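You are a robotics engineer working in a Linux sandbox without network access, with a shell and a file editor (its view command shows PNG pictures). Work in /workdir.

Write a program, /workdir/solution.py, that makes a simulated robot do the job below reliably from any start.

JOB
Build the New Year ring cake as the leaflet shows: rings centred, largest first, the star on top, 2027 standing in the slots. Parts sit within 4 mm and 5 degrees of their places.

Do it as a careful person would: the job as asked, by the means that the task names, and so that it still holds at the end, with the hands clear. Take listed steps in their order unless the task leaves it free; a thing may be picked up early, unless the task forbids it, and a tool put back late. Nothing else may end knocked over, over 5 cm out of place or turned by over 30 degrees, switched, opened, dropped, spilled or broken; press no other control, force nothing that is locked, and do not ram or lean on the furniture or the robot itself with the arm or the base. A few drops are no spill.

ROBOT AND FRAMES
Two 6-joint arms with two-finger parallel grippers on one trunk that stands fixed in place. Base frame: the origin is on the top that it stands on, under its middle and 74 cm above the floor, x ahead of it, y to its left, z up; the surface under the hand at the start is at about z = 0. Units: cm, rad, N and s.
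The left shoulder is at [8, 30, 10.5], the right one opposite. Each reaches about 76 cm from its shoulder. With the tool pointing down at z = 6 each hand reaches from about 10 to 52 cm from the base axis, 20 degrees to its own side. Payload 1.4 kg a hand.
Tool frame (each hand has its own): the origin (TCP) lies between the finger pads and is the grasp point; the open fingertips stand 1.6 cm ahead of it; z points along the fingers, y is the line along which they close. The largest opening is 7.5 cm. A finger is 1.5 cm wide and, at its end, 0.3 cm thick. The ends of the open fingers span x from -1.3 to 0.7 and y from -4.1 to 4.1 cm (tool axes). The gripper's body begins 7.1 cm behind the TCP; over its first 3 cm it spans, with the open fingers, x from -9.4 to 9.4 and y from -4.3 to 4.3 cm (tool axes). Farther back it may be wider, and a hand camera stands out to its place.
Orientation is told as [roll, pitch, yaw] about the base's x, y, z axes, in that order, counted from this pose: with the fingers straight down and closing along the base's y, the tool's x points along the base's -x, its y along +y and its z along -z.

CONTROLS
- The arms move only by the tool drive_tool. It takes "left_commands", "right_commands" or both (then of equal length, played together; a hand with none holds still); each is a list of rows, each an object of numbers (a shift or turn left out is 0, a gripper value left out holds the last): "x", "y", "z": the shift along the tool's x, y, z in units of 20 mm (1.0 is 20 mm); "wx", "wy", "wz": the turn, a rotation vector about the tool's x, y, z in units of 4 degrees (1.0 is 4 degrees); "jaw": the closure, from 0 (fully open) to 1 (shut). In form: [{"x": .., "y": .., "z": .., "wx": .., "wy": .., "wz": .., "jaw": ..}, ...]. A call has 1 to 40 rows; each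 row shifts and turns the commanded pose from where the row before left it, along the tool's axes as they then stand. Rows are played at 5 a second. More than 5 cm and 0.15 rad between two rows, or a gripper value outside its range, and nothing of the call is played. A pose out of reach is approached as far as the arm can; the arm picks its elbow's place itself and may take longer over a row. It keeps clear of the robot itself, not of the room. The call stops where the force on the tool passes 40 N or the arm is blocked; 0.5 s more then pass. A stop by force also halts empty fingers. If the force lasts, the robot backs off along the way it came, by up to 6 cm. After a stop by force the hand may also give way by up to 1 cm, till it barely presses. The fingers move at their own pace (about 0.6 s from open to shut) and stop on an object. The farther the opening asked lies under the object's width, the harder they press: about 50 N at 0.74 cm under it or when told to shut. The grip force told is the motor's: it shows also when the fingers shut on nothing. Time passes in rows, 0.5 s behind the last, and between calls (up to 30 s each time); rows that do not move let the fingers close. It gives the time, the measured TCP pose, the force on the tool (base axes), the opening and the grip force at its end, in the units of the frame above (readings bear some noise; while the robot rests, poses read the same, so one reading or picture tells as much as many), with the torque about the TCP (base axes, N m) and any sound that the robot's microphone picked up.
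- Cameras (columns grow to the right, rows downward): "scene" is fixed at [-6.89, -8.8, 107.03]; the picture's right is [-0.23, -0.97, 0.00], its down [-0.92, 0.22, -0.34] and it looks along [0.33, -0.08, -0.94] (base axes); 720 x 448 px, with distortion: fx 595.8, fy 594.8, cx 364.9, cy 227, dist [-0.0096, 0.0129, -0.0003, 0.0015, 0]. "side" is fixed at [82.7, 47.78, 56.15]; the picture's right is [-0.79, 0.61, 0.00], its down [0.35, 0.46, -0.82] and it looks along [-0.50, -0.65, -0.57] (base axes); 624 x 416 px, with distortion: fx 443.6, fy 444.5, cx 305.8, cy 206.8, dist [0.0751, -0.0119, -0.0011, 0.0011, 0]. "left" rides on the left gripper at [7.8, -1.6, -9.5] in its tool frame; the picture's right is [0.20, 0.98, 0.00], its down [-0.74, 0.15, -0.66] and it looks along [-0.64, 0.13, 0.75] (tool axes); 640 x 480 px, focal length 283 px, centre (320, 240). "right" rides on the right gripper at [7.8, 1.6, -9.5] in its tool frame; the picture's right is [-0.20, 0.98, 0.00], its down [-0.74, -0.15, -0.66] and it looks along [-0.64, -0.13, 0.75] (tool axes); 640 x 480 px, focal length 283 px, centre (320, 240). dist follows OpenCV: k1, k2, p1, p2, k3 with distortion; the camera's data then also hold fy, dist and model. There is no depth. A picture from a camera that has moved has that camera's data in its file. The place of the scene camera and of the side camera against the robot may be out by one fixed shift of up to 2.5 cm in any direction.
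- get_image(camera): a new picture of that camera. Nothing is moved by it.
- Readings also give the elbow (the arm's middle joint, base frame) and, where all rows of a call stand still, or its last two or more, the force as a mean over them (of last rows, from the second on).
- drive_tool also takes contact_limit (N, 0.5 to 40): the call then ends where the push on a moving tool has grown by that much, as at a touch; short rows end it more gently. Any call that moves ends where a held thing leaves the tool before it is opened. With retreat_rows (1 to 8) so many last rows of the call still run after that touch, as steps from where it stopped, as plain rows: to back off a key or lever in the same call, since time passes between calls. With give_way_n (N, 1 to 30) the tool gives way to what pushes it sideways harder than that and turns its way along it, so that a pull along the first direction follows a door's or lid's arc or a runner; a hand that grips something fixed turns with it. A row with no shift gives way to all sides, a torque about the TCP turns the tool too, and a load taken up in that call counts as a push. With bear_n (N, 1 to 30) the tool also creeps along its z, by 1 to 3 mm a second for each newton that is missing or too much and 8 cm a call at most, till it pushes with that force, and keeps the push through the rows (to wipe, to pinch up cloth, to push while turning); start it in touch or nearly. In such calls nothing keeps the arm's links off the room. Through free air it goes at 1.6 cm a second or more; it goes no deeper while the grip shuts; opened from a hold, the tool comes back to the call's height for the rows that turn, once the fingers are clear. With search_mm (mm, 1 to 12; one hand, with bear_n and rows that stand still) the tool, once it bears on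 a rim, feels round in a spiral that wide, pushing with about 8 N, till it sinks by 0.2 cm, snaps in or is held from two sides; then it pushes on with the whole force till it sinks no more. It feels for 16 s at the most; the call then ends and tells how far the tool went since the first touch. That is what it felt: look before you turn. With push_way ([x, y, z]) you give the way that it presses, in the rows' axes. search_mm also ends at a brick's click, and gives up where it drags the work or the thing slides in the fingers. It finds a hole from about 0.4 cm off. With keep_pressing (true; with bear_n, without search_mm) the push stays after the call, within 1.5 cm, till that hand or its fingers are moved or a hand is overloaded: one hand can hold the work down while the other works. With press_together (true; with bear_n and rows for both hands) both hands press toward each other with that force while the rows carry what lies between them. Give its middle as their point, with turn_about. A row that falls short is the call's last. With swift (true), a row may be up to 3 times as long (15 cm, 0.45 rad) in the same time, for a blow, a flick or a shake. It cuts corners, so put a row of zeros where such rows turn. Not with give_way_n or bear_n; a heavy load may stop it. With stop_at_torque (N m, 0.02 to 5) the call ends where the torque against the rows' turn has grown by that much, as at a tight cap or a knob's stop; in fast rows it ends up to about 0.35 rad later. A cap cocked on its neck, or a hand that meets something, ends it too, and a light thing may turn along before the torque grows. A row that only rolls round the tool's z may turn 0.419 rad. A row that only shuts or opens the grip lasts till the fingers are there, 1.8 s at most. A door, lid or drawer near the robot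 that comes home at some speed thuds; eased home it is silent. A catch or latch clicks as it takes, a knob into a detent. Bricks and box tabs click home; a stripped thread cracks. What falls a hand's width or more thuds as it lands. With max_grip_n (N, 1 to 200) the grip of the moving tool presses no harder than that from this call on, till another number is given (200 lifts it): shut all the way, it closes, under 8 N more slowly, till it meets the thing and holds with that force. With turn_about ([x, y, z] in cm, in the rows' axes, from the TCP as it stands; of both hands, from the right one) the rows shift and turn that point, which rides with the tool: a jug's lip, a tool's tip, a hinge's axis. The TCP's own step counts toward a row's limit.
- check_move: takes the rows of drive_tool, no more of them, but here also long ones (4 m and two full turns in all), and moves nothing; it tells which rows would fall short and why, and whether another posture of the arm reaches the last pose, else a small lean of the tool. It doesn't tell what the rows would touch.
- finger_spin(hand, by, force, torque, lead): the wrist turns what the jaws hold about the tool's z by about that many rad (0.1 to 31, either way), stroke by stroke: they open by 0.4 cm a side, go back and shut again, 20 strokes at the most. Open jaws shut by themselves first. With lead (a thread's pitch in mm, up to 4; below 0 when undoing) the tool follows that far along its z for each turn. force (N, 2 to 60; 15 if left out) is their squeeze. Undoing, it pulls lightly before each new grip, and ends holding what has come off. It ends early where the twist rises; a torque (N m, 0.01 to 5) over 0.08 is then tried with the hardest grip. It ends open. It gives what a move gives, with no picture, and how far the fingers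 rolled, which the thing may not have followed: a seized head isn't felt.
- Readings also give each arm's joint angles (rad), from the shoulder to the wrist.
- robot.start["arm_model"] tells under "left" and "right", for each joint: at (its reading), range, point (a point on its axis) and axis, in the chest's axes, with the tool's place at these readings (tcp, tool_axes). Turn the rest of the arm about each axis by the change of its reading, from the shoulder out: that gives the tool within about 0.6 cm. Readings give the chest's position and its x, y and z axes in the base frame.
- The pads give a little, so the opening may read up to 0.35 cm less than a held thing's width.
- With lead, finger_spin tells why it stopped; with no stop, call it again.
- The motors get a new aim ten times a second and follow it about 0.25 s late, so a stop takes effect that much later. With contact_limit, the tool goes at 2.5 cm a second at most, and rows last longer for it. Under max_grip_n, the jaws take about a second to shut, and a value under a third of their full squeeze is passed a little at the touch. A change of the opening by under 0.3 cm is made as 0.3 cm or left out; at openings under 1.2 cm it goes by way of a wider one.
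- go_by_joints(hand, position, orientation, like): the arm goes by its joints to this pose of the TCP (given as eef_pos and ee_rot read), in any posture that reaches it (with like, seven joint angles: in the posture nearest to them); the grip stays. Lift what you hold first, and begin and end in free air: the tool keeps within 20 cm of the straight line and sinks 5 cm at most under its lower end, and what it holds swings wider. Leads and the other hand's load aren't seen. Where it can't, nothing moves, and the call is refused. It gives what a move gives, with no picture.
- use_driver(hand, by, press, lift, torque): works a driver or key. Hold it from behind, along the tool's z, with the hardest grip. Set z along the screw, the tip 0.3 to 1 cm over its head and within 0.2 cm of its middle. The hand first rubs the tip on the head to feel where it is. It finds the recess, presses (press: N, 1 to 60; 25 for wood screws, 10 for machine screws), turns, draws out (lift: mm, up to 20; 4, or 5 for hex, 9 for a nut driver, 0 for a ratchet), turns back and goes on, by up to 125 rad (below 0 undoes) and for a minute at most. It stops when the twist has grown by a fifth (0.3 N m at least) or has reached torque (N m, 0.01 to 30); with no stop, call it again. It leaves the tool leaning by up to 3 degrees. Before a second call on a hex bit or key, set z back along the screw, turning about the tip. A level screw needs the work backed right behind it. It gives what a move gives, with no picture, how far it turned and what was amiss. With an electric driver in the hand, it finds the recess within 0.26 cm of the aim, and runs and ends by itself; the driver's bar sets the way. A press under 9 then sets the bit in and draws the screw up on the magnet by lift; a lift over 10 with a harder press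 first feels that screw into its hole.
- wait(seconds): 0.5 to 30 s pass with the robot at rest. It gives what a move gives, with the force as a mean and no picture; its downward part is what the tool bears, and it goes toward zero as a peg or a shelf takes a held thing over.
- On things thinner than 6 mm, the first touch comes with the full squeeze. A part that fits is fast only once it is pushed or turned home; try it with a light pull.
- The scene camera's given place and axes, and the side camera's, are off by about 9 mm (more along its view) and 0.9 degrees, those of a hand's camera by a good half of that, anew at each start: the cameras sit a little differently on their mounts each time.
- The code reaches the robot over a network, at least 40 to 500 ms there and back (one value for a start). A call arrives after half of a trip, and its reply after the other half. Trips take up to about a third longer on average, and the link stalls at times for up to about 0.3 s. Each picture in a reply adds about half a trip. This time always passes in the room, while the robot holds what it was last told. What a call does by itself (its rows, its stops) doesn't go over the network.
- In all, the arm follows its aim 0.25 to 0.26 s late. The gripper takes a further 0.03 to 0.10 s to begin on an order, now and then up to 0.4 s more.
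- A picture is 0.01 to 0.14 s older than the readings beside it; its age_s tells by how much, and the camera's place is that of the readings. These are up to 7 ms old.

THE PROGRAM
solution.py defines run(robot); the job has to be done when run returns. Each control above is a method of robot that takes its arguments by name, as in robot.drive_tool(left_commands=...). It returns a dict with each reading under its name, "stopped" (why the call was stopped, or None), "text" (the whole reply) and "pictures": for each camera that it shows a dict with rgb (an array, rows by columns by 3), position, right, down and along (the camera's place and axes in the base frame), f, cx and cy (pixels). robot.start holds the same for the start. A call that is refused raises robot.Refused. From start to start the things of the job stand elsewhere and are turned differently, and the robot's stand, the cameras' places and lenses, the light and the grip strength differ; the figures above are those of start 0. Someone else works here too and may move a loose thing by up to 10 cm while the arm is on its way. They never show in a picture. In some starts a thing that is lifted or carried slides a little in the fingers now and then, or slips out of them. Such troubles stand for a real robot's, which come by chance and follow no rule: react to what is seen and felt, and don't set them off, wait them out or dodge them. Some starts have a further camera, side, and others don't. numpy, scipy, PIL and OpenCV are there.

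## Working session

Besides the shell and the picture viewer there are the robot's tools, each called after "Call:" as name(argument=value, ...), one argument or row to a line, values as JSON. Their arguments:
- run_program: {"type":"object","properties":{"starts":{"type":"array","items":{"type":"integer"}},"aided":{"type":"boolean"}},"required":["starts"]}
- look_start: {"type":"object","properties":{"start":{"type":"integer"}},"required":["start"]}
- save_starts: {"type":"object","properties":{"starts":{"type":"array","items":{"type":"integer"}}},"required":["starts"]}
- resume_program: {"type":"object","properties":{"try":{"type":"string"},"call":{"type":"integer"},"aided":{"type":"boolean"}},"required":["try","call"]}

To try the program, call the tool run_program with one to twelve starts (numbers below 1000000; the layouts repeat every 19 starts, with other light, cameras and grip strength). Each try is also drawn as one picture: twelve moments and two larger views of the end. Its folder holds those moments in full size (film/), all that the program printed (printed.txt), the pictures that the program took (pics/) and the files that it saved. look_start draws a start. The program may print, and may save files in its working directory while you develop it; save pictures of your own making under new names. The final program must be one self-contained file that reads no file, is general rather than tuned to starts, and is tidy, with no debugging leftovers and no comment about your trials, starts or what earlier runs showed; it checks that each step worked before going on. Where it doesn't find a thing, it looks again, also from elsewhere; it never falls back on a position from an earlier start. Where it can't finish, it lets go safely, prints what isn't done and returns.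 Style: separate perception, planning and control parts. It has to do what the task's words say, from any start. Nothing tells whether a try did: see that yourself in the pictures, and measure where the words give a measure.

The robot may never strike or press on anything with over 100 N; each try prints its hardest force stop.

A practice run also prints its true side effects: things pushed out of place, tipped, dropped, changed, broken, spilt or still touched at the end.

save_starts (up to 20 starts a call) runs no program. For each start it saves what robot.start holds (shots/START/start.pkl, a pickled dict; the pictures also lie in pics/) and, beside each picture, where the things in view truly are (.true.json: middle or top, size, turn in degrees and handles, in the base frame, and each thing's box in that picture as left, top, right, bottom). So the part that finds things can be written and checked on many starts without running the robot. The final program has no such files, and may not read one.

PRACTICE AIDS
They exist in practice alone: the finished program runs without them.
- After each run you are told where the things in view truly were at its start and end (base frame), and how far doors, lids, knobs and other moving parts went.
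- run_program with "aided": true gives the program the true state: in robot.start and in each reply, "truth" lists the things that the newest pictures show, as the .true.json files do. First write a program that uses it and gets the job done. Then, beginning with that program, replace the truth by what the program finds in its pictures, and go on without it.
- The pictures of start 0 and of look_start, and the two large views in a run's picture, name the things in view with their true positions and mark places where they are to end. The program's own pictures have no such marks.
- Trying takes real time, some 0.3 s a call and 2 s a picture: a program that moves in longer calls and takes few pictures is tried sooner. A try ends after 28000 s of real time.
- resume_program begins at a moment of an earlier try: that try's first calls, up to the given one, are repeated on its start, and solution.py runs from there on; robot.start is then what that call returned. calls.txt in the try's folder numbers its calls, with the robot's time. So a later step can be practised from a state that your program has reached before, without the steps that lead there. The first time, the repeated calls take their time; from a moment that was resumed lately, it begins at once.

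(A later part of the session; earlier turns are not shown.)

```bash
cd /workdir; cat src/46_* src/48_*
```

```text
# ======================================================================================
# Perception: the star and the figures
# ======================================================================================

NOTHING, CREAM, CHOCOLATE, GOLD, CREASE = range(5)


def slab(corners, thickness):
    """The corners of an upright plate, from (right, up) pairs as seen from its front."""
    return np.array([(x, -right, up) for right, up in corners
                     for x in (-thickness / 2, thickness / 2)])


def stroke(one_side, other_side, thickness=0.8):
    pairs = list(zip(one_side, other_side))
    return [slab([*a, *b], thickness) for a, b in zip(pairs, pairs[1:])]


def bar(left, right, bottom, top, thickness=0.8):
    return slab(itertools.product((left, right), (bottom, top)), thickness)


def turned(*profile):
    """The corners of a round body, from (radius, height) pairs."""
    return np.vstack([circle(20) * radius + height * UP for radius, height in profile])


def star_pieces():
    rim = circle(10)[:, [1, 0]] * np.tile([[2.26], [1.02]], (5, 1)) + (0, 4.56)
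    points = [slab([(0, 4.56), rim[k - 1], rim[k], rim[k + 1]], 0.68) for k in range(0, 10, 2)]
    stand = [turned((0.93, 0.0), (0.93, 1.0)), turned((1.7, 1.0), (1.7, 1.9), (0.4, 2.5)),
             turned((0.45, 2.4), (0.45, 3.6))]
    return [(piece, GOLD) for piece in points] + [(piece, CHOCOLATE) for piece in stand]


def figure_pieces(digit):
    if digit == "0":
        right, up = np.sin(np.arange(11) * np.pi / 5), np.cos(np.arange(11) * np.pi / 5)
        strokes = stroke(zip(1.72 * right, 3.16 + 2.62 * up), zip(0.85 * right, 3.16 + 1.68 * up))
        strokes.append(bar(-0.73, 0.73, 0.78, 1.25))
    elif digit == "2":
        strokes = stroke([(-1.7, 4.27), (-1.02, 5.41), (0.04, 5.75), (1.08, 5.33), (1.58, 4.36),
                          (1.28, 3.35), (-0.82, 1.12)],
                         [(-1.01, 3.88), (-0.48, 4.74), (0, 4.91), (0.46, 4.74), (0.75, 4.32),
                          (0.61, 3.83), (-1.72, 1.52)])
        strokes += [bar(-1.72, 1.64, 1.1, 1.88), bar(-0.73, 0.73, 0.78, 1.25)]
    else:
        strokes = stroke([(1.72, 5.65), (-0.13, 0.92)], [(0.87, 5.72), (-0.98, 0.92)])
        strokes += [bar(-1.71, 1.7, 5.04, 5.82), bar(-0.6, 0.35, 0.78, 1.2)]
    return [(piece, CREAM) for piece in strokes] + [(bar(-1.71, 1.71, 0, 0.8, 0.82), CHOCOLATE)]


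def rail_pieces():
    section = [(0.0, 1.05), (0.0, 1.6), (0.11, 1.81), (0.43, 1.66), (0.3, 1.05)]
    sides = enumerate([(0.5, 1.37), (1.84, 0.61)] * 2)
    return [(apply(upright(SLOT_AHEAD, sideways, 0, side * np.pi / 2),
                   [(gap + out, end, z) for out, z in section for end in (-half, half)]), GOLD)
            for (side, (gap, half)), sideways in itertools.product(sides, SLOT_SIDEWAYS)]


class SolidModel:
    """The edges and creases of a body that is made of convex pieces."""

    roughness = 0.5

    def __init__(self, pieces, lowest=0.0, step=0.25):
        self.pieces = [corners for corners, _ in pieces]
        planes, samples = [], []
        for corners, material in pieces:
            hull = ConvexHull(corners)
            planes.append(np.unique(hull.equations.round(5), axis=0))
            normals = hull.equations[:, :3]
            for (face, corner), other in np.ndenumerate(hull.neighbors):
                if face < other and normals[face] @ normals[other] < 0.9999:
                    start, end = hull.points[np.delete(hull.simplices[face], corner)]
                    count = int(np.ceil(length(end - start) / step))
                    inward = -unit(normals[face] + normals[other])
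                    samples.append((Outline.line(start, end, inward, count, 0.0, material),
                                    np.tile(normals[[face, other]], (count, 1, 1))))
        edges = Outline.join([edge for edge, _ in samples])
        high = edges.points[:, 2] >= lowest
        self.all_edges = edges[high]
        self.normals = np.vstack([normals for _, normals in samples])[high]
        sizes = [len(piece) for piece in planes]
        self.planes, self.firsts = np.vstack(planes), np.cumsum([0] + sizes[:-1])
        self.materials = np.repeat([material for _, material in pieces], sizes)

    def first_hit(self, eye, points):
        """On the rays through the points: the first face's normal and material, and how far
        before the point it lies."""
        slope = unit(points - eye) @ self.planes[:, :3].T + 1e-12
        crossing = -(self.planes @ np.r_[eye, 1]) / slope
        enters = np.maximum.reduceat(np.where(slope < 0, crossing, 0), self.firsts, 1)
        leaves = np.minimum.reduceat(np.where(slope > 0, crossing, np.inf), self.firsts, 1)
        depth = np.where(enters < leaves, enters, 1e6).min(1)
        face = np.abs(crossing - depth[:, None]).argmin(1)
        looks = np.c_[self.planes[face, :3], self.materials[face]] * (depth < 1e6)[:, None]
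        return looks, length(points - eye) - depth

    def outline(self, eye):
        facing = (self.normals * (eye - self.all_edges.points)[:, None]).sum(-1) > 0
        sharp = (self.normals[:, 0] * self.normals[:, 1]).sum(1) < 0.6
        rim = self.all_edges[facing.any(1) & (sharp | ~facing.all(1))]
        rim = rim[self.first_hit(eye, rim.points)[1] < 0.05]
        across = unit(np.cross(rim.along, eye - rim.points))
        rim.inward = across * np.where((across * rim.inward).sum(1) < 0, -1, 1)[:, None]
        deeper, inner, outer, farther = (self.first_hit(eye, rim.points + depth * rim.inward)[0]
                                         for depth in (0.14, 0.03, -0.03, -0.14))
        crease = inner[:, 3] == outer[:, 3]
        clear = ((inner[:, 3] == rim.kind) & (length(inner - outer) > 0.9)
                 & (length(outer - farther) < 0.9) & (~crease | (length(inner - deeper) < 0.9)))
        rim.kind = np.where(crease, CREASE, rim.kind)
        return rim[clear]

    def edges(self, view, pose, outline, pixels, normals, reach):
        """The nearest clear changes of colour that run along the outline."""
        levels = scan(view, view.levels, pixels, normals, reach, 1)
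        change = length(levels[:, 4:] - levels[:, :-4])
        nearness = 1 - 0.3 * np.linspace(-1, 1, change.shape[1]) ** 2
        offsets, clarity = find_peaks(change / (change + 0.2) * nearness)
        offsets = centred(view, pixels, normals, offsets)
        found = pixels + normals * offsets[:, None]
        across, along = (length(np.diff(scan(view, view.levels, found, way, 0, 1)[:, ::4], axis=1))
                         for way in (normals, normals[:, ::-1] * (1, -1)))
        return offsets, (clarity > 0.27) & (across > 1.7 * along)[:, 0]

    def score(self, view, outline, poses, depth=0.18):
        _, normals = outline.seen_in(view, poses[0])
        pixels = view.pixels(apply(poses, outline.points))
        score = 0.5 * mean_shown(view, pixels, view.edge_match(pixels, normals, depth > 0.25))
        for kind, image in ((CREAM, view.blue), (CHOCOLATE, view.cocoa), (GOLD, view.golden)):
            if (chosen := outline.kind == kind).any():
                score += chosen.mean() * contrast(view, image, outline[chosen], poses, depth,
                                                  (-0.5, 0.5))
        return score

    def seek(self, view, place, spread):
        return best_of(fit_outline(view, self, place, spread, (4, 3, 2, 2), values)
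                       for values in search(view, self, place, spread, 3))


# ======================================================================================
# Perception: parts at rest and in the hand
# ======================================================================================


@cache
def model_of(part, in_holder=False):
    if isinstance(part, Ring):
        return RingModel(part)
    if isinstance(part, Star):
        return SolidModel(star_pieces(), PEG_LENGTH * in_holder)
    return SolidModel(figure_pieces(part.digit), 0.75 * in_holder)


@cache
def rail_model():
    return SolidModel(rail_pieces(), BOARD_TOP)


def hide_part(view, part, pose):
    if isinstance(part, Ring):
        pieces = [turned((part.radius, 0.0), (part.radius, RING_HEIGHT))]
    else:
        pieces = model_of(part).pieces
    for corners in pieces:
        view.hide(apply(pose, corners), 2)


def measure_resting(view, part, guess, doubt, tilt=0.02):
    """The fit of a part that stands within doubt (cm) and tilt of the guess."""
    model = model_of(part, tilt_of(guess) < 0.5)
    if not isinstance(part, Ring):
        foot = shift(*origin(guess))
        spread = np.array([doubt, doubt, 0.06 + 4 * tilt, tilt, tilt, 0.03 + doubt / 10])
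        return model.seek(view, lambda values: foot @ from_step(values) @ inverse(foot) @ guess,
                          spread)
    spread = np.array([doubt, doubt, 0.15 + 5 * tilt, tilt, tilt, 1.0])
    fit = model.seek(view, lambda values: guess @ from_step(values * (1, 1, 1, 1, 1, 0))
                     @ turn("z", values[..., 5]), spread)
    fit.pose = fit.pose @ turn("z", -fit.values[5])
    return fit


def fixed_view(picture, correction=np.eye(4)):
    pose = shift(*picture["position"])
    pose[:3, :3] = Rotation.from_matrix(
        np.transpose([picture[axis] for axis in ("right", "down", "along")])).as_matrix()
    return View(picture, correction @ pose)


def likely_poses(view, part, spots):
    """The few unlike poses, of the part's stances at these spots, that score best."""
    model, poses, scores = model_of(part), [], []
    spots = spots[view.shows(view.pixels(spots + part.centre))]
    for stance in part.stances if len(spots) else ():
        outline = model.outline(apply(inverse(stance), view.eye - spots.mean(0)))
        tried = shift(*spots.T) @ stance
        poses.append(tried[np.argsort(-model.score(view, outline.thinned(24), tried, 0.35))[:40]])
        scores.append(model.score(view, outline.thinned(150), poses[-1], 0.3))
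    leads = []
    for pose in np.concatenate(poses)[np.argsort(-np.concatenate(scores))] if poses else ():
        if all(part.distance(pose, lead) > 1.2 for lead in leads):
            leads.append(pose)
        if len(leads) == 4:
            break
    return leads


def spot_ring(view, ring, spots):
    """For each spot, on what share of its round a level ring of this size stands out there."""
    def standing_out(places, count):
        inner, crest, outer = (
            view.nearest(view.dough, view.pixels(places[:, None] + ring.centre + circle(count) * radius))
            for radius in (ring.radius - 2.1, ring.middle - 0.1, ring.radius + 0.6))
        return np.clip((crest - np.maximum(inner, outer)) / 0.4, 0, 1).mean(1)

    scores = standing_out(spots, 10)
    best = np.argsort(-scores)[:300]
    return np.bincount(best, standing_out(spots[best], 60), len(spots))


def spot_solids(view, spots):
    """For each spot, how much it stands out from all about it as pale or as chocolate."""
    def standing_out(image, height):
        places = spots + height * UP
        pixels = view.pixels(places)
        about = view.nearest(image, view.pixels(places[:, None] + 2.7 * circle(16)))
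        middle = view.nearest(blurred(image, 1.2), pixels)
        return (middle - about.mean(1) - 1.5 * about.std(1)) * view.shows(pixels)

    return np.maximum(standing_out(view.blue, 4.0), standing_out(view.cocoa, 1.0))


def mistaken(view, part, pose, others):
    """Whether one of the other rings looks, from the view, like this part at this pose."""
    def looks(ring, at):
        ray = apply(at, ring.centre) - view.eye
        return np.r_[unit(ray), 2 * ring.radius / length(ray)] * length(origin(pose) - view.eye)

    return isinstance(part, Ring) and any(length(looks(part, pose) - looks(other, other.pose)) < 0.8
                                          for other in others if isinstance(other, Ring))


def evidence(views, part, pose):
    """In each view, by how many points the outline is borne out more than it is not."""
    model, spread = model_of(part, tilt_of(pose) < 0.5), [0.2] * 3 + [0.015] * 3
    fits = [fit_outline(view, model, around(pose), spread, (5, 3, 2)) for view in views]
    return np.array([fit.count * (1 - 0.5 / max(fit.share, 0.1)) for fit in fits])


def recognise(views, parts, spots, others):
    """The parts and poses near the spots that two views at least bear out, the surest first."""
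    found = []
    for part, view in itertools.product(parts, views[-2:]):
        fits = [measure_resting(view, part, lead, 0.4, 0.1)
                for lead in likely_poses(view, part, spots)]
        if isinstance(part, Figure):
            fits += [measure_resting(view, part, fit.pose @ turn("z", np.pi), 0.2, 0.05)
                     for fit in fits if fit.sound]
        for fit in fits:
            if fit.sound and not mistaken(view, part, fit.pose, others):
                support = evidence(views, part, fit.pose)
                if support.sum() - support.max() > 20:
                    found.append((support.sum(), part, fit.pose))
    return [entry[1:] for entry in sorted(found, key=lambda entry: -entry[0])]


def straightened(pose):
    """The pose without a tilt that is too slight to be told from the errors of measuring."""
    return levelled(pose, pose[2, 3]) if tilt_of(pose) < 0.06 else pose


class Held:
    """Follows a part in the fingers from picture to picture.

    Its values are a step from the planned pinch, a soft part's squash, the direction of
    that, and the turn of a ring's icing.
    """

    SLIP = np.array([0.45, 0.08, 0.3, 0.06, 0.1, 0.05, 0.05, 0.1, 1.0])
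    RING_DRIFT = np.array([0.05, 0.05, 0.1, 0.04, 0.015, 0.03, 0.02, 0.05, 0.02])
    SOLID_DRIFT = np.array([0.08, 0.04, 0.06, 0.015, 0.03, 0.02, 1e-4, 1e-4, 1e-4])

    def __init__(self, part, grip, planned, reached):
        self.part = part
        self.pinch = grip.pinch
        self.planned = inverse(planned) @ grip.pinch
        step = to_step(inverse(self.planned) @ inverse(reached) @ grip.pinch)
        self.values = np.r_[step * (1, 0, 1, 0, 1, 0), part.squash, 0.0, 0.0]
        self.seen = False
        soft = isinstance(part, Ring)
        self.drift = self.RING_DRIFT if soft else self.SOLID_DRIFT
        self.slip = self.SLIP if soft else np.r_[self.SLIP[:6], self.drift[6:]]

    @property
    def squash(self):
        return self.values[6]

    @property
    def grasp(self):
        """The tool's pose on the part as that will lie when it is let go."""
        return self.pinch @ inverse(self.planned @ from_step(self.values[:6]))

    @property
    def flat_grasp(self):
        """The same, for a part that a level surface has turned back out of its sag."""
        return self.pinch @ inverse(self.planned @ upright(*self.values[[0, 1, 2, 5]]))

    def shape(self, values):
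        squash = np.tile(np.eye(4), values.shape[:-1] + (1, 1))
        squash[..., 1, 1] = values[..., 6]
        squash = turn("z", values[..., 7]) @ squash @ turn("z", -values[..., 7])
        return (self.planned @ from_step(values[..., :6]) @ squash @ inverse(self.pinch)
                @ turn("z", values[..., 8]))

    def slid(self, view, model, place):
        """Fits that start from slides along the pads: the best one for each height."""
        outline = outline_in(view, model, place(0 * self.values))
        for height in span(0.5, 0.25) if len(outline.points) > 8 else ():
            slides = np.zeros((25, len(self.values)))
            slides[:, 0], slides[:, 2] = np.linspace(-1.2, 1.2, 25), height
            lead = slides[model.score(view, outline, place(slides)).argmax()]
            fit = fit_outline(view, model, lambda change: place(lead + change), 2 * self.drift,
                              (4, 3, 2, 2))
            fit.values = fit.values + lead
            yield fit

    def update(self, view, tool, may_jump=True):
        """Measures the part anew; returns the share of its outline that the view bears out."""
        def place(change):
            return tool @ self.shape(self.values + change)

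        model = model_of(self.part)
        fit = fit_outline(view, model, place, self.drift, (5, 3, 2))
        if may_jump:
            jumped = best_of([model.seek(view, place, self.slip), *self.slid(view, model, place)])
            fit = jumped if jumped.support > 1.03 * fit.support + 3 or not self.seen else fit
        if fit.share > 0.5:
            self.values, self.seen = self.values + fit.values, True
        return fit.share
```

```bash
cd /workdir; cat src/60_* src/70_*
```

```text
# ======================================================================================
# Planning
# ======================================================================================

CLUTTER_TOP = 2.0
UNSEEN_PARTS_TOP = 7.5
NEIGHBOURS_TOP = 14.0
POLE = (0.0, 0.0, 5.0, 200.0)
HOME_GROUND = np.array([(-15, 65, 0), (-15, -65, 0), (30, 45, 0), (30, -45, 0)])
REGRASP_COST = 8.0
NUDGE = 1.0


def region_around(point_lists):
    return ConvexHull(np.vstack(point_lists)[:, :2]).equations


def outside(region, points):
    return (points[..., :2] @ region[:, :2].T + region[:, 2]).max(-1)


def hand_spheres(side, opening):
    """Spheres (x, y, z, radius) in the tool frame that enclose the hand but for its tips."""
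    half = opening / 2
    finger = [(0.0, half + 0.3, -1.0, 0.7), (-2.3, half, -1.2, 0.5), (-4.7, half, -3.8, 0.5),
              (0.0, half + 1.0, -3.5, 0.9), (0.0, half + 1.8, -5.8, 1.0)]
    fingers = [(x, sign * y, z, radius) for x, y, z, radius in finger for sign in (-1, 1)]
    body = [(x, y, -7.2, 1.7) for x in (-7.8, -4.4, -1.0) for y in (-3.3, 0.0, 3.3)]
    camera = [(*apply(nominal_mount(side), (0, 0, -1.2)), 3.0), (3.5, 0.0, -10.5, 2.8)]
    return np.array(fingers + body + camera + [(-4.4, 0, -12.0, 4.0), (-4.4, 0, -17.0, 4.5)])


@dataclass
class Surroundings:
    """What the hand keeps clear of: upright columns (x, y, radius, top), the low clutter
    outside the patch where the job's things stand, and the tall clutter outside the reserve.
    The fingertips, which reach in between the parts, keep clear of their spheres."""

    columns: np.ndarray
    spheres: np.ndarray
    floor: float
    patch: np.ndarray
    reserve: np.ndarray

    def clearance(self, centres, radii):
        x, y, radius, top = self.columns.T
        aside = np.hypot(centres[..., :1] - x, centres[..., 1:2] - y) - radius
        above = centres[..., 2:] - top
        apart = np.where((aside > 0) & (above > 0), np.hypot(aside, above), np.maximum(aside, above))
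        floor = self.floor + np.minimum(1.2 * radii, CLUTTER_TOP)
        return (np.minimum(apart.min(-1), centres[..., 2] - floor) - radii).min(-1)

    def fingertip_clearance(self, tools, opening):
        tips = apply(tools, [(0.0, sign * (opening / 2 + 0.15), 1.3) for sign in (-1, 1)])
        near = self.spheres[length(self.spheres[:, :3] - tips.reshape(-1, 3).mean(0)) < 14]
        apart = length(tips[..., None, :] - near[:, :3]) - near[:, 3] - 0.45
        return apart.min((-1, -2), initial=np.inf)

    def overhang(self, centres, radii):
        """How far the hand stands out into space where unknown things may be."""
        height = centres[..., 2]
        near, far = (outside(region, centres) + radii - 0.2 * height
                     for region in (self.patch, self.reserve))
        return np.maximum(np.minimum(near, NEIGHBOURS_TOP + radii - height), far).max(-1)


class Table:
    """What is known of the board, the parts and the ground that they stand on."""

    def __init__(self, feet):
        self.feet = feet
        self.board = None
        self.rings = [Ring(level) for level in range(RING_COUNT)]
        self.star = Star()
        self.figures = [Figure(digit, slot) for slot, digit in enumerate(YEAR)]
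        self.parts = [*self.rings, self.star, *self.figures]
        self.ground = [apply(foot, 8 * circle(8)) for foot in feet]
        self.trays = []

    def known(self):
        return [part for part in self.parts if not part.lost]

    def map_ground(self):
        """Takes the ground under the board and under the parts found so far as known."""
        self.ground.append(apply(self.board, np.stack(grid((-14, 14), (-13, 13), (0,)), -1)))
        self.ground += [origin(part.pose) + (part.radius + 2) * circle(12)
                        for part in self.known()]

    def map_trays(self):
        """The rings to either side of the board mark out a tray."""
        for side in (-1, 1):
            rims = [origin(ring.pose) + ring.radius * circle(12) for ring in self.rings if not
                    ring.lost and side * apply(inverse(self.board), origin(ring.pose))[1] > 0]
            self.trays += [region_around(rims)] if rims else []

    def stacked(self):
        """The number of rings on the board."""
        return sum(ring in self.on_board() for ring in self.rings)

    def over_board(self, pose):
        return (np.abs(apply(inverse(self.board), origin(pose))[:2]) < BOARD_HALF).all()

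    def on_board(self):
        return [part for part in self.known() if self.over_board(part.pose)]

    def room(self, without=None, moved=None):
        poses = {part: part.pose for part in self.parts
                 if part.pose is not None and part is not without} | (moved or {})
        columns = [column for part, pose in poses.items() for column in part.columns(pose)]
        columns += [POLE] + [(*origin(foot)[:2], 3.5, 9.0) for foot in self.feet]
        spheres = np.vstack([np.zeros((0, 4))] + [part.body(pose) for part, pose in poses.items()])
        unseen = any(part.pose is None for part in self.parts)
        return Surroundings(np.array(columns), spheres, unseen * (UNSEEN_PARTS_TOP - CLUTTER_TOP),
                            region_around(self.ground), region_around(self.ground + [HOME_GROUND]))

    def covering(self, part, pose, above):
        """The other parts that lie on this one, or would if it had this pose."""
        def covers(other):
            apart = other.body(other.pose)[:, None] - part.body(pose) * (1, 1, 1, -1)
            near = length(apart[..., :2]) < apart[..., 3] - 0.3
            return near.any() and apart[..., 2][near].mean() > above

        return [other for other in self.known() if other is not part and covers(other)]

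    def next_to_move(self, part):
        """The part itself, or what has to be cleared away before it can go to its place."""
        blocking = self.covering(part, part.pose, 0.6)
        if isinstance(part, Ring):
            blocking += self.covering(part, part.goal(self.board), -0.6)
        for _ in self.parts:
            if blocking:
                part = max(blocking, key=lambda other: other.body(other.pose)[:, 2].mean())
                blocking = self.covering(part, part.pose, 0.6)
        return part

    def search_spots(self, middle, radius):
        """Where a part may rest near this place: on the ground or on top of the rings."""
        spots = spots_about(np.r_[middle[:2], 0.6], radius, 0.45)
        stack = [ring for ring in self.on_board() if isinstance(ring, Ring)]
        if stack and length((origin(stack[-1].pose) - middle)[:2]) < radius + 4:
            spots = np.vstack([spots, spots_about(origin(stack[-1].pose) + RING_HEIGHT * UP,
                                                  stack[-1].radius, 0.3)])
        return spots

    def stops(self, part):
        """Poses on the trays in which the part can be put down for a while."""
        spots = origin(self.board) + np.stack(grid(span(40, 3), span(54, 3), (TRAY_TOP,)), -1)
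        on_tray = np.any([outside(tray, spots) < -part.radius for tray in self.trays], 0)
        x, y, radius, _ = self.room(part).columns.T
        apart = (np.hypot(spots[:, :1] - x, spots[:, 1:2] - y) - radius).min(1)
        spots = spots[on_tray & (apart > part.radius + 1.5)]
        spots = spots[::1 + len(spots) // 20]
        return (shift(*spots.T)[:, None] @ Ring.symmetries[::2]).reshape(-1, 4, 4)


def room_for(arm, joints, room, opening, load=None):
    """The clearance of the arm in these postures, and its overhang."""
    frames = [arm.calibration.base() @ frame for frame in link_frames(np.nan_to_num(joints))]
    spheres = hand_spheres(arm.side, opening)
    if load is not None:
        spheres = np.vstack([spheres, load])
    forearm = np.stack([origin(frames[3]), (origin(frames[2]) + origin(frames[3])) / 2], -2)
    centres = np.concatenate([apply(frames[6], spheres[:, :3]), forearm], -2)
    radii = np.r_[spheres[:, 3], 5.0, 4.0]
    return room.clearance(centres, radii), room.overhang(centres, radii)


def own_clearance(arm, joints):
    return self_clearance(arm.calibration.readings(np.nan_to_num(joints))) - 0.4


def posture_cost(arm, tools, room, opening):
    """How awkward it is for the arm to hold these tool poses; infinite where it cannot."""
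    joints = arm.solve(tools)
    margin = joint_margin(arm.calibration.readings(joints))
    cost = np.full(margin.shape, np.inf)
    usable = margin > 0.02
    joints, margin = joints[usable], margin[usable]
    clearance, overhang = room_for(arm, joints, room, opening)
    own = own_clearance(arm, joints)
    cost[usable] = (4 * np.maximum(0.25 - margin, 0) + 0.15 * joints[:, 5] ** 2
                    + 0.5 * (joints[:, 4] - np.pi / 2) ** 2
                    + np.maximum(2.0 - clearance, 0) ** 2 / 2 + np.maximum(1.0 - own, 0)
                    + np.maximum(overhang - 1.0, 0) / 2
                    + np.where((clearance < -0.3) | (own < 0) | (overhang > 7.0), np.inf, 0))
    return cost


def lifted(tools, height):
    return shift(z=height) @ tools


def standing_back(arm, tool, room, opening):
    """A pose behind a lifted tool pose, for a wider view, as far as the arm has room."""
    back, up = grid(np.arange(0.0, 5.1, 1.0), (0.0, 1.0, 2.0))
    tools = shift(z=up) @ tool @ shift(z=-back)
    return tools[(posture_cost(arm, tools, room, opening) - 0.5 * back + 0.1 * up).argmin()]


def handling_cost(arm, part, poses, grip, room, grasps=None):
    """For each way to hold the part and each pose of it, the cost to take it or set it down."""
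    grasps = (grip.poses if grasps is None else grasps)[:, None]
    tools = poses @ grasps
    stages = [(tools, grip.opening), (tools, grip.width), (lifted(tools, part.lift), grip.opening)]
    if part.swing:
        stages += [(lifted(poses @ part.swung(share) @ grasps, height), grip.width)
                   for share, height in ((0.5, 0.0), (1.0, part.lift))]
    cost = np.max([posture_cost(arm, stage, room, opening) for stage, opening in stages], 0)
    return cost + 4 * tilt_of(tools @ FINGERS_DOWN) ** 2


@dataclass
class Transfer:
    """How an arm moves a part: as if turned by stance, with the tool at grasp, to the goal."""

    arm: "Arm"
    grip: Grip
    grasp: np.ndarray
    stance: np.ndarray
    goal: np.ndarray
    cost: float


def plan_transfer(arms, part, goals, room, extra=0.0):
    """The cheapest way to bring the part to one of the goals, each with its extra cost."""
    plans = []
    nearby = length(origin(goals) - origin(part.pose)) < NUDGE
    for arm, grip in itertools.product(arms, part.usable_grips()):
        stances = (part.symmetries[:, None] @ turn("y", np.array(grip.play))).reshape(-1, 4, 4)
        starts = part.pose @ stances
        turning = ((0.05 + 50 * nearby) * wrap(yaw_of(starts)[:, None] - yaw_of(goals)) ** 2
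                   + 12 * tilt_of(stances)[:, None])
        take, put = (handling_cost(arm, part, poses, grip, room) for poses in (starts, goals))
        gaps = room.fingertip_clearance(starts @ grip.poses[:, None], grip.opening)
        take += 20 * np.maximum(0.3 - gaps, 0)
        rolls = [np.nan_to_num(arm.solve(poses @ grip.poses[:, None]))[..., 5]
                 for poses in (starts, goals)]
        cost = (take[:, :, None] + (put + extra)[:, None] + grip.cost + arm.start_up_cost
                + turning + part.swing * (rolls[0][:, :, None] - rolls[1][:, None]) ** 2)
        grasp, start, goal = np.unravel_index(cost.argmin(), cost.shape)
        plans.append(Transfer(arm, grip, grip.poses[grasp], stances[start], goals[goal],
                              cost.min()))
    return min(plans, key=lambda plan: plan.cost)


def plan_move(arms, table, part, aside=False):
    """The next transfer: to the goal, or to a stop from which another grasp leads there."""
    room, stops = table.room(part), table.stops(part)
    goals = part.goal(table.board) @ part.symmetries
    direct = plan_transfer(arms, part, goals, room)
    direct.cost += np.inf if aside else 0.0
    if direct.cost < REGRASP_COST or not len(stops):
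        return direct
    onward = np.min([(handling_cost(arm, part, stops, grip, room) + grip.cost + arm.start_up_cost
                      + handling_cost(arm, part, goals, grip, room).min(1, keepdims=True)).min(0)
                     for arm, grip in itertools.product(arms, part.grips)], 0)
    staged = plan_transfer(arms, part, stops, room, np.minimum(onward, 50.0) + REGRASP_COST)
    return min(direct, staged, key=lambda plan: plan.cost)


def plan_figures(arms, table):
    """The figures, each with a slot for its digit, in the order that is easiest to place."""
    def goal(figure, slot):
        return shift(*apply(table.board, (0, SLOT_SIDEWAYS[slot] - SLOT_SIDEWAYS[figure.slot], 0))
                     - origin(table.board)) @ figure.goal(table.board)

    @cache
    def cost(figure, slot, done):
        room = table.room(figure, {other: goal(other, place) for other, place in done})
        return min(plan_transfer(arms, figure, goal(figure, slot)[None], room).cost, 25.0)

    sharings = [list(zip(table.figures, slots)) for slots in itertools.permutations(range(4))
                if all(YEAR[slot] == figure.digit for figure, slot in zip(table.figures, slots))]
    orders = [order for pairs in sharings for order in itertools.permutations(pairs)]
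    return min(orders, key=lambda order: sum(cost(*pair, frozenset(order[:index]))
                                             for index, pair in enumerate(order)))


def plan_view(arm, target, eyes, room):
    """The cost and the posture for a clear, slanting view of the target, unlike those from
    the given eyes."""
    tools = aiming(arm, target, *grid((19.0, 23.0, 28.0, 34.0), span(3.0, 0.25),
                                      np.arange(-0.6, 0.65, 0.15), span(0.6, 0.3)))
    rays = origin(tools @ arm.calibration.mount()) - target
    sight = room.clearance(target + rays[:, None] * np.linspace(0.35, 0.9, 6)[:, None], 0.0)
    cost = (posture_cost(arm, tools, room, FULL_OPENING) + 3 * arm.start_up_cost
            + 15 * (np.arccos(unit(rays)[:, 2]) - 0.55) ** 2 + 0.15 * length(rays)
            + 2 * np.maximum(2.0 - sight, 0)
            + sum(8 * np.exp(-(length(unit(rays) - unit(eye - target)) / 0.5) ** 2) for eye in eyes))
    joints = arm.solve(tools)
    usable = np.isfinite(cost)
    cost[usable] += 3 * np.maximum(4.0 - room_for(arm, joints[usable], room, FULL_OPENING)[0], 0)
    return cost.min(), joints[cost.argmin()]


def peaks(spots, scores, count):
    """The best few spots that lie well apart."""
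    for _ in range(count):
        best = spots[scores.argmax()]
        scores = np.where(length(spots - best) < 8.0, -np.inf, scores)
        yield best


def raised(arm, joints, height):
    """A posture with the tool at this height, leaning out and drawn in only as needed."""
    tool = forward(joints)
    if tool[2, 3] >= height:
        return joints
    lean, inward = grid(np.arange(0, 0.9, 0.1), np.arange(-6.0, 22.0, 2.0))
    plane = upright(tool[0, 3], tool[1, 3], tool[2, 3], joints[0])
    postures = backward(plane @ shift(-inward, 0, height - tool[2, 3]) @ turn("y", -lean)
                        @ inverse(plane) @ tool)
    cost = np.where(joint_margin(postures) > 0.06, 20 * lean + np.abs(inward), np.inf)
    return postures[cost.argmin()] if np.isfinite(cost.min()) else joints


def plan_route(arm, goal, room, opening, load=None):
    """The corners of the shortest joint-space route that keeps well clear of everything."""
    start = arm.joints
    routes = [[goal]]
    for height in range(8, 37, 4):
        first, second = raised(arm, start, height), raised(arm, goal, height)
        routes += [[first, goal], [second, goal], [first, second, goal]]

    def cost(route):
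        joints = np.vstack([np.linspace(a, b, 20) for a, b in zip([start] + route, route)])
        way = np.r_[0, np.cumsum(length(np.diff(origin(forward(joints)), axis=0)))]
        clearance, overhang = room_for(arm, joints, room, opening, load)
        wanted = np.minimum(clearance[0] + 0.3 * way, clearance[-1] + 0.3 * (way[-1] - way))
        allowed = max(overhang[0], overhang[-1], 1.0)
        return (way[-1] + 60 * max((np.minimum(wanted, 3.5) - clearance).max(), 0)
                + 100 * max(-own_clearance(arm, joints).min(), 0)
                + 10 * max(overhang.max() - allowed, 0))

    return min(routes, key=cost)


def aiming(arm, target, distance, yaw, pitch, roll=0.0, pixel=(0.0, -100.0)):
    """Tool poses whose camera has the target at this distance and offset from its centre."""
    tools = turn("z", yaw) @ turn("y", pitch) @ turn("x", roll) @ FINGERS_DOWN
    mount = arm.calibration.mount()
    ray = mount[:3, :3] @ unit(np.array([*pixel, 283.0]))
    offset = origin(mount) + np.multiply.outer(distance, ray)
    tools[..., :3, 3] = target - (tools[..., :3, :3] @ offset[..., None])[..., 0]
    return tools


def plan_calibration(arm, board, room, count=9):
    """Postures, as unlike as may be, that all have the board in view from a safe height."""
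    tools = aiming(arm, origin(board), *grid((23.0, 28.0, 34.0, 40.0), span(2.4, 0.4),
                                             (-0.7, -0.45, -0.2, 0.05), (-0.3, 0.0, 0.3)))
    joints = arm.solve(tools)
    joints = joints[(joint_margin(joints) > 0.1) & (np.abs(joints[:, 5]) < 1.7)]
    clearance, overhang = room_for(arm, joints, room, FULL_OPENING)
    joints = joints[(clearance > 4.0) & (overhang < 0.0) & (own_clearance(arm, joints) > 2.0)]
    scaled = joints * (1.0, 1.5, 1.5, 1.5, 1.5, 0.7)
    chosen = [length(scaled - np.median(scaled, 0)).argmin()]
    while len(chosen) < count:
        chosen.append(length(scaled[:, None] - scaled[chosen]).min(1).argmax())
    return sorted(joints[chosen], key=lambda posture: posture[5])


# ======================================================================================
# Control: one arm
# ======================================================================================


class Trouble(Exception):
    """A step did not go as it should."""


def steps_along(path):
    """The tool's steps from one posture to the next, along its own axes."""
    poses = forward(path)
    return to_step(inverse(poses[:-1]) @ poses[1:])


def extent(steps):
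    """The size of each step in cm, with a turn counted as a shift that takes as long."""
    return np.maximum(length(steps[:, :3]), 32 * length(steps[:, 3:]))


def jaw_for(opening):
    return float(np.clip(1 - opening / FULL_OPENING, 0, 1))


class Arm:
    """Moves one arm to true tool poses, leading each joint by what its friction takes."""

    FRICTION = np.array([0.005, 0.005, 0.011, 0.010, 0.010, 0.008])
    LOAD_FRICTION = np.array([0.0, 0.25, 0.0, 0.0, 0.0, 0.0])
    PRESLIDE = np.array([0.0032, 0.001, 0.0005, 0.0015, 0.003, 0.0015])

    def __init__(self, robot, side):
        self.robot = robot
        self.side = side
        self.foot = shift(*robot.start["arm_model"][side]["point"][0][:2])
        self.calibration = Calibration(self.foot, nominal_mount(side))
        self.friction = self.FRICTION
        self.start_up_cost = 2.0
        self.parked = np.array([2.15 if side == "left" else -2.15, 0.2, 1.3, 1.4, np.pi / 2, 0.0])
        self.holding = False
        self.note(robot.start)
        self.aim = self.readings

    def note(self, reply):
        pose = shift(*reply[f"{self.side}_eef_pos"])
        pose[:3, :3] = Rotation.from_euler("xyz", reply[f"{self.side}_ee_rot"]).as_matrix()
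        self.readings = backward(inverse(self.foot) @ pose @ FINGERS_DOWN)
        if np.isnan(self.readings).any():
            self.readings = np.delete(reply[f"{self.side}_joint angles"], 2)
        self.opening = reply[f"{self.side}_gripper_width"]
        self.grip_force = reply[f"{self.side}_grip_force"]
        if "left the tool" in (reply["stopped"] or ""):
            self.holding = False

    @property
    def tool(self):
        return self.calibration.tool(self.readings)

    @property
    def joints(self):
        return self.calibration.true_joints(self.readings)

    def solve(self, tools):
        return backward(inverse(self.calibration.base()) @ tools)

    def anchor(self, readings):
        """Gives the arm an absolute aim, from which later rows count."""
        pose = self.foot @ forward(readings) @ FINGERS_DOWN
        angles = Rotation.from_matrix(pose[:3, :3]).as_euler("xyz")
        self.note(self.robot.go_by_joints(hand=self.side, position=origin(pose).tolist(),
                                          orientation=angles.tolist()))
        self.aim = readings

    def play(self, rows, **options):
        for first in range(0, len(rows), 40):
            reply = self.robot.drive_tool(**{f"{self.side}_commands": rows[first:first + 40]},
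                                          **options)
            self.note(reply)
            if reply["stopped"]:
                self.aim = self.readings
                raise Trouble(f"the {self.side} arm was stopped: {reply['stopped']}")

    def load_factor(self, readings):
        return 1 + self.LOAD_FRICTION * np.abs(gravity_torques(readings))

    def follow(self, path, opening=None):
        """Runs through true joint angles, one row for each."""
        if np.isnan(path).any():
            raise Trouble(f"the {self.side} arm cannot reach")
        wanted = self.calibration.readings(np.asarray(path))
        steps = np.diff([self.readings, *wanted], axis=0)
        lead, aims = self.aim - self.readings, [self.aim]
        for readings, step, band in zip(wanted, steps, self.friction * self.load_factor(wanted)):
            stuck = np.abs(readings - self.readings) < 0.025
            full = np.sign(step) * np.maximum(band, stuck * np.sign(step) * lead)
            lead = full + (lead - full) * np.exp(-np.abs(step) / self.PRESLIDE)
            aims.append(np.clip(readings + lead, JOINT_LOW, JOINT_HIGH))
        counts = 1 + (extent(steps_along(aims)) / 4.4).astype(int)
        moves = steps_along(np.vstack([aims[0]] + [np.linspace(a, b, count + 1)[1:] for a, b, count
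                                                   in zip(aims, aims[1:], counts)]))
        moves /= np.repeat([2.0, np.radians(4)], 3)
        rows = [dict(zip(("x", "y", "z", "wx", "wy", "wz"), move.tolist())) for move in moves]
        if opening is not None:
            rows[0]["jaw"] = jaw_for(opening)
        self.play(rows)
        self.aim = aims[-1]
        return steps[-3:].sum(0)

    def travel(self, corners, opening=None, speed=3.0, learn=True):
        """Goes through postures on straight lines in joint space, easing in and out."""
        corners = np.array([self.joints, *corners])
        if joint_margin(corners[1:]).min() < -0.2:
            raise Trouble(f"the {self.side} arm cannot reach")
        dense = np.vstack([np.linspace(a, b, 20, endpoint=False)
                           for a, b in zip(corners, corners[1:])] + [corners[-1:]])
        way = np.r_[0, np.cumsum(extent(steps_along(dense)))]
        count = int(np.ceil(way[-1] / speed)) + 3
        pace = np.minimum(1, np.minimum((np.arange(count) + 1) / 2,
                                        0.14 * (count - np.arange(count)) ** 1.5))
        marks = np.cumsum(pace) / pace.sum() * way[-1]
        path = np.stack([np.interp(marks, way, column) for column in dense.T], -1)
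        last = self.follow(path, opening)
        if learn:
            met = np.sign(last) * (self.aim - self.readings) / self.load_factor(self.readings)
            met = np.clip(met, 0.4 * self.FRICTION, 2.0 * self.FRICTION)
            self.friction = self.friction + 0.15 * (met - self.friction) * (np.abs(last) > 0.015)

    def line(self, tool, opening=None, speed=1.5, learn=True):
        """Goes straight to a tool pose."""
        corners = self.solve(between(self.tool, tool, np.linspace(0, 1, 5)[1:]))
        self.travel(corners, opening, speed, learn)

    def settle(self, tool, tolerance=0.08, tries=4):
        """Works the joints to where the tool is within tolerance (cm) of the pose."""
        for _ in range(tries):
            error = to_step(inverse(tool) @ self.tool)
            if length(error[:3]) < tolerance and length(error[3:]) < 0.015:
                break
            now, goal = self.joints, self.solve(tool)
            goal = np.where(np.abs(goal - now) > 0.0008, goal, now)
            self.follow([(now + goal) / 2, goal])

    def lower(self, tool, step=0.35):
        """Lets the tool down to a pose step by step, or till something bears it."""
        while (left := self.tool[2, 3] - tool[2, 3]) > 0.1:
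            wanted = min(step, left)
            self.follow(self.solve(lifted(tool, left - wanted * np.array([0.5, 1.0]))))
            if left - (self.tool[2, 3] - tool[2, 3]) < 0.4 * wanted:
                break

    def go(self, joints, room, opening=FULL_OPENING):
        """Goes round all that is in the way, with an empty hand."""
        route = plan_route(self, joints, room, max(opening, self.opening))
        self.travel(route, opening, speed=3.7)
        if np.abs(self.aim - self.readings).max() > 0.035:
            self.anchor(self.calibration.readings(joints))

    def grip(self, opening, force):
        self.holding = True
        self.play([{"jaw": jaw_for(opening)}], max_grip_n=force)

    def release(self, opening):
        self.holding = False
        self.play([{"jaw": jaw_for(opening)}], max_grip_n=200.0)

    def picture(self):
        return self.robot.get_image(camera=self.side)["pictures"][self.side]

    def look(self):
        view = View(self.picture(), self.calibration.camera(self.readings))
        view.hide_hand(self.tool, self.opening)
        return view

    def wake(self):
        self.anchor(raised(self, self.joints, 16.0))
        self.travel([raised(self, self.joints, 24.0), self.parked], FULL_OPENING, speed=3.7)

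    def calibrate(self, table):
        """Looks at the board from many postures, and learns from that where the hand is."""
        room, shots = table.room(), []
        for posture in plan_calibration(self, table.board, room):
            self.go(posture, room)
            shots.append((self.readings, self.picture()))
        calibration = fit_calibration(self.foot, self.side, shots, self.opening, table.board,
                                      table.stacked())
        if calibration is None:
            raise Trouble(f"the {self.side} camera did not see enough of the board")
        self.calibration = calibration
        self.start_up_cost = 0.0
```

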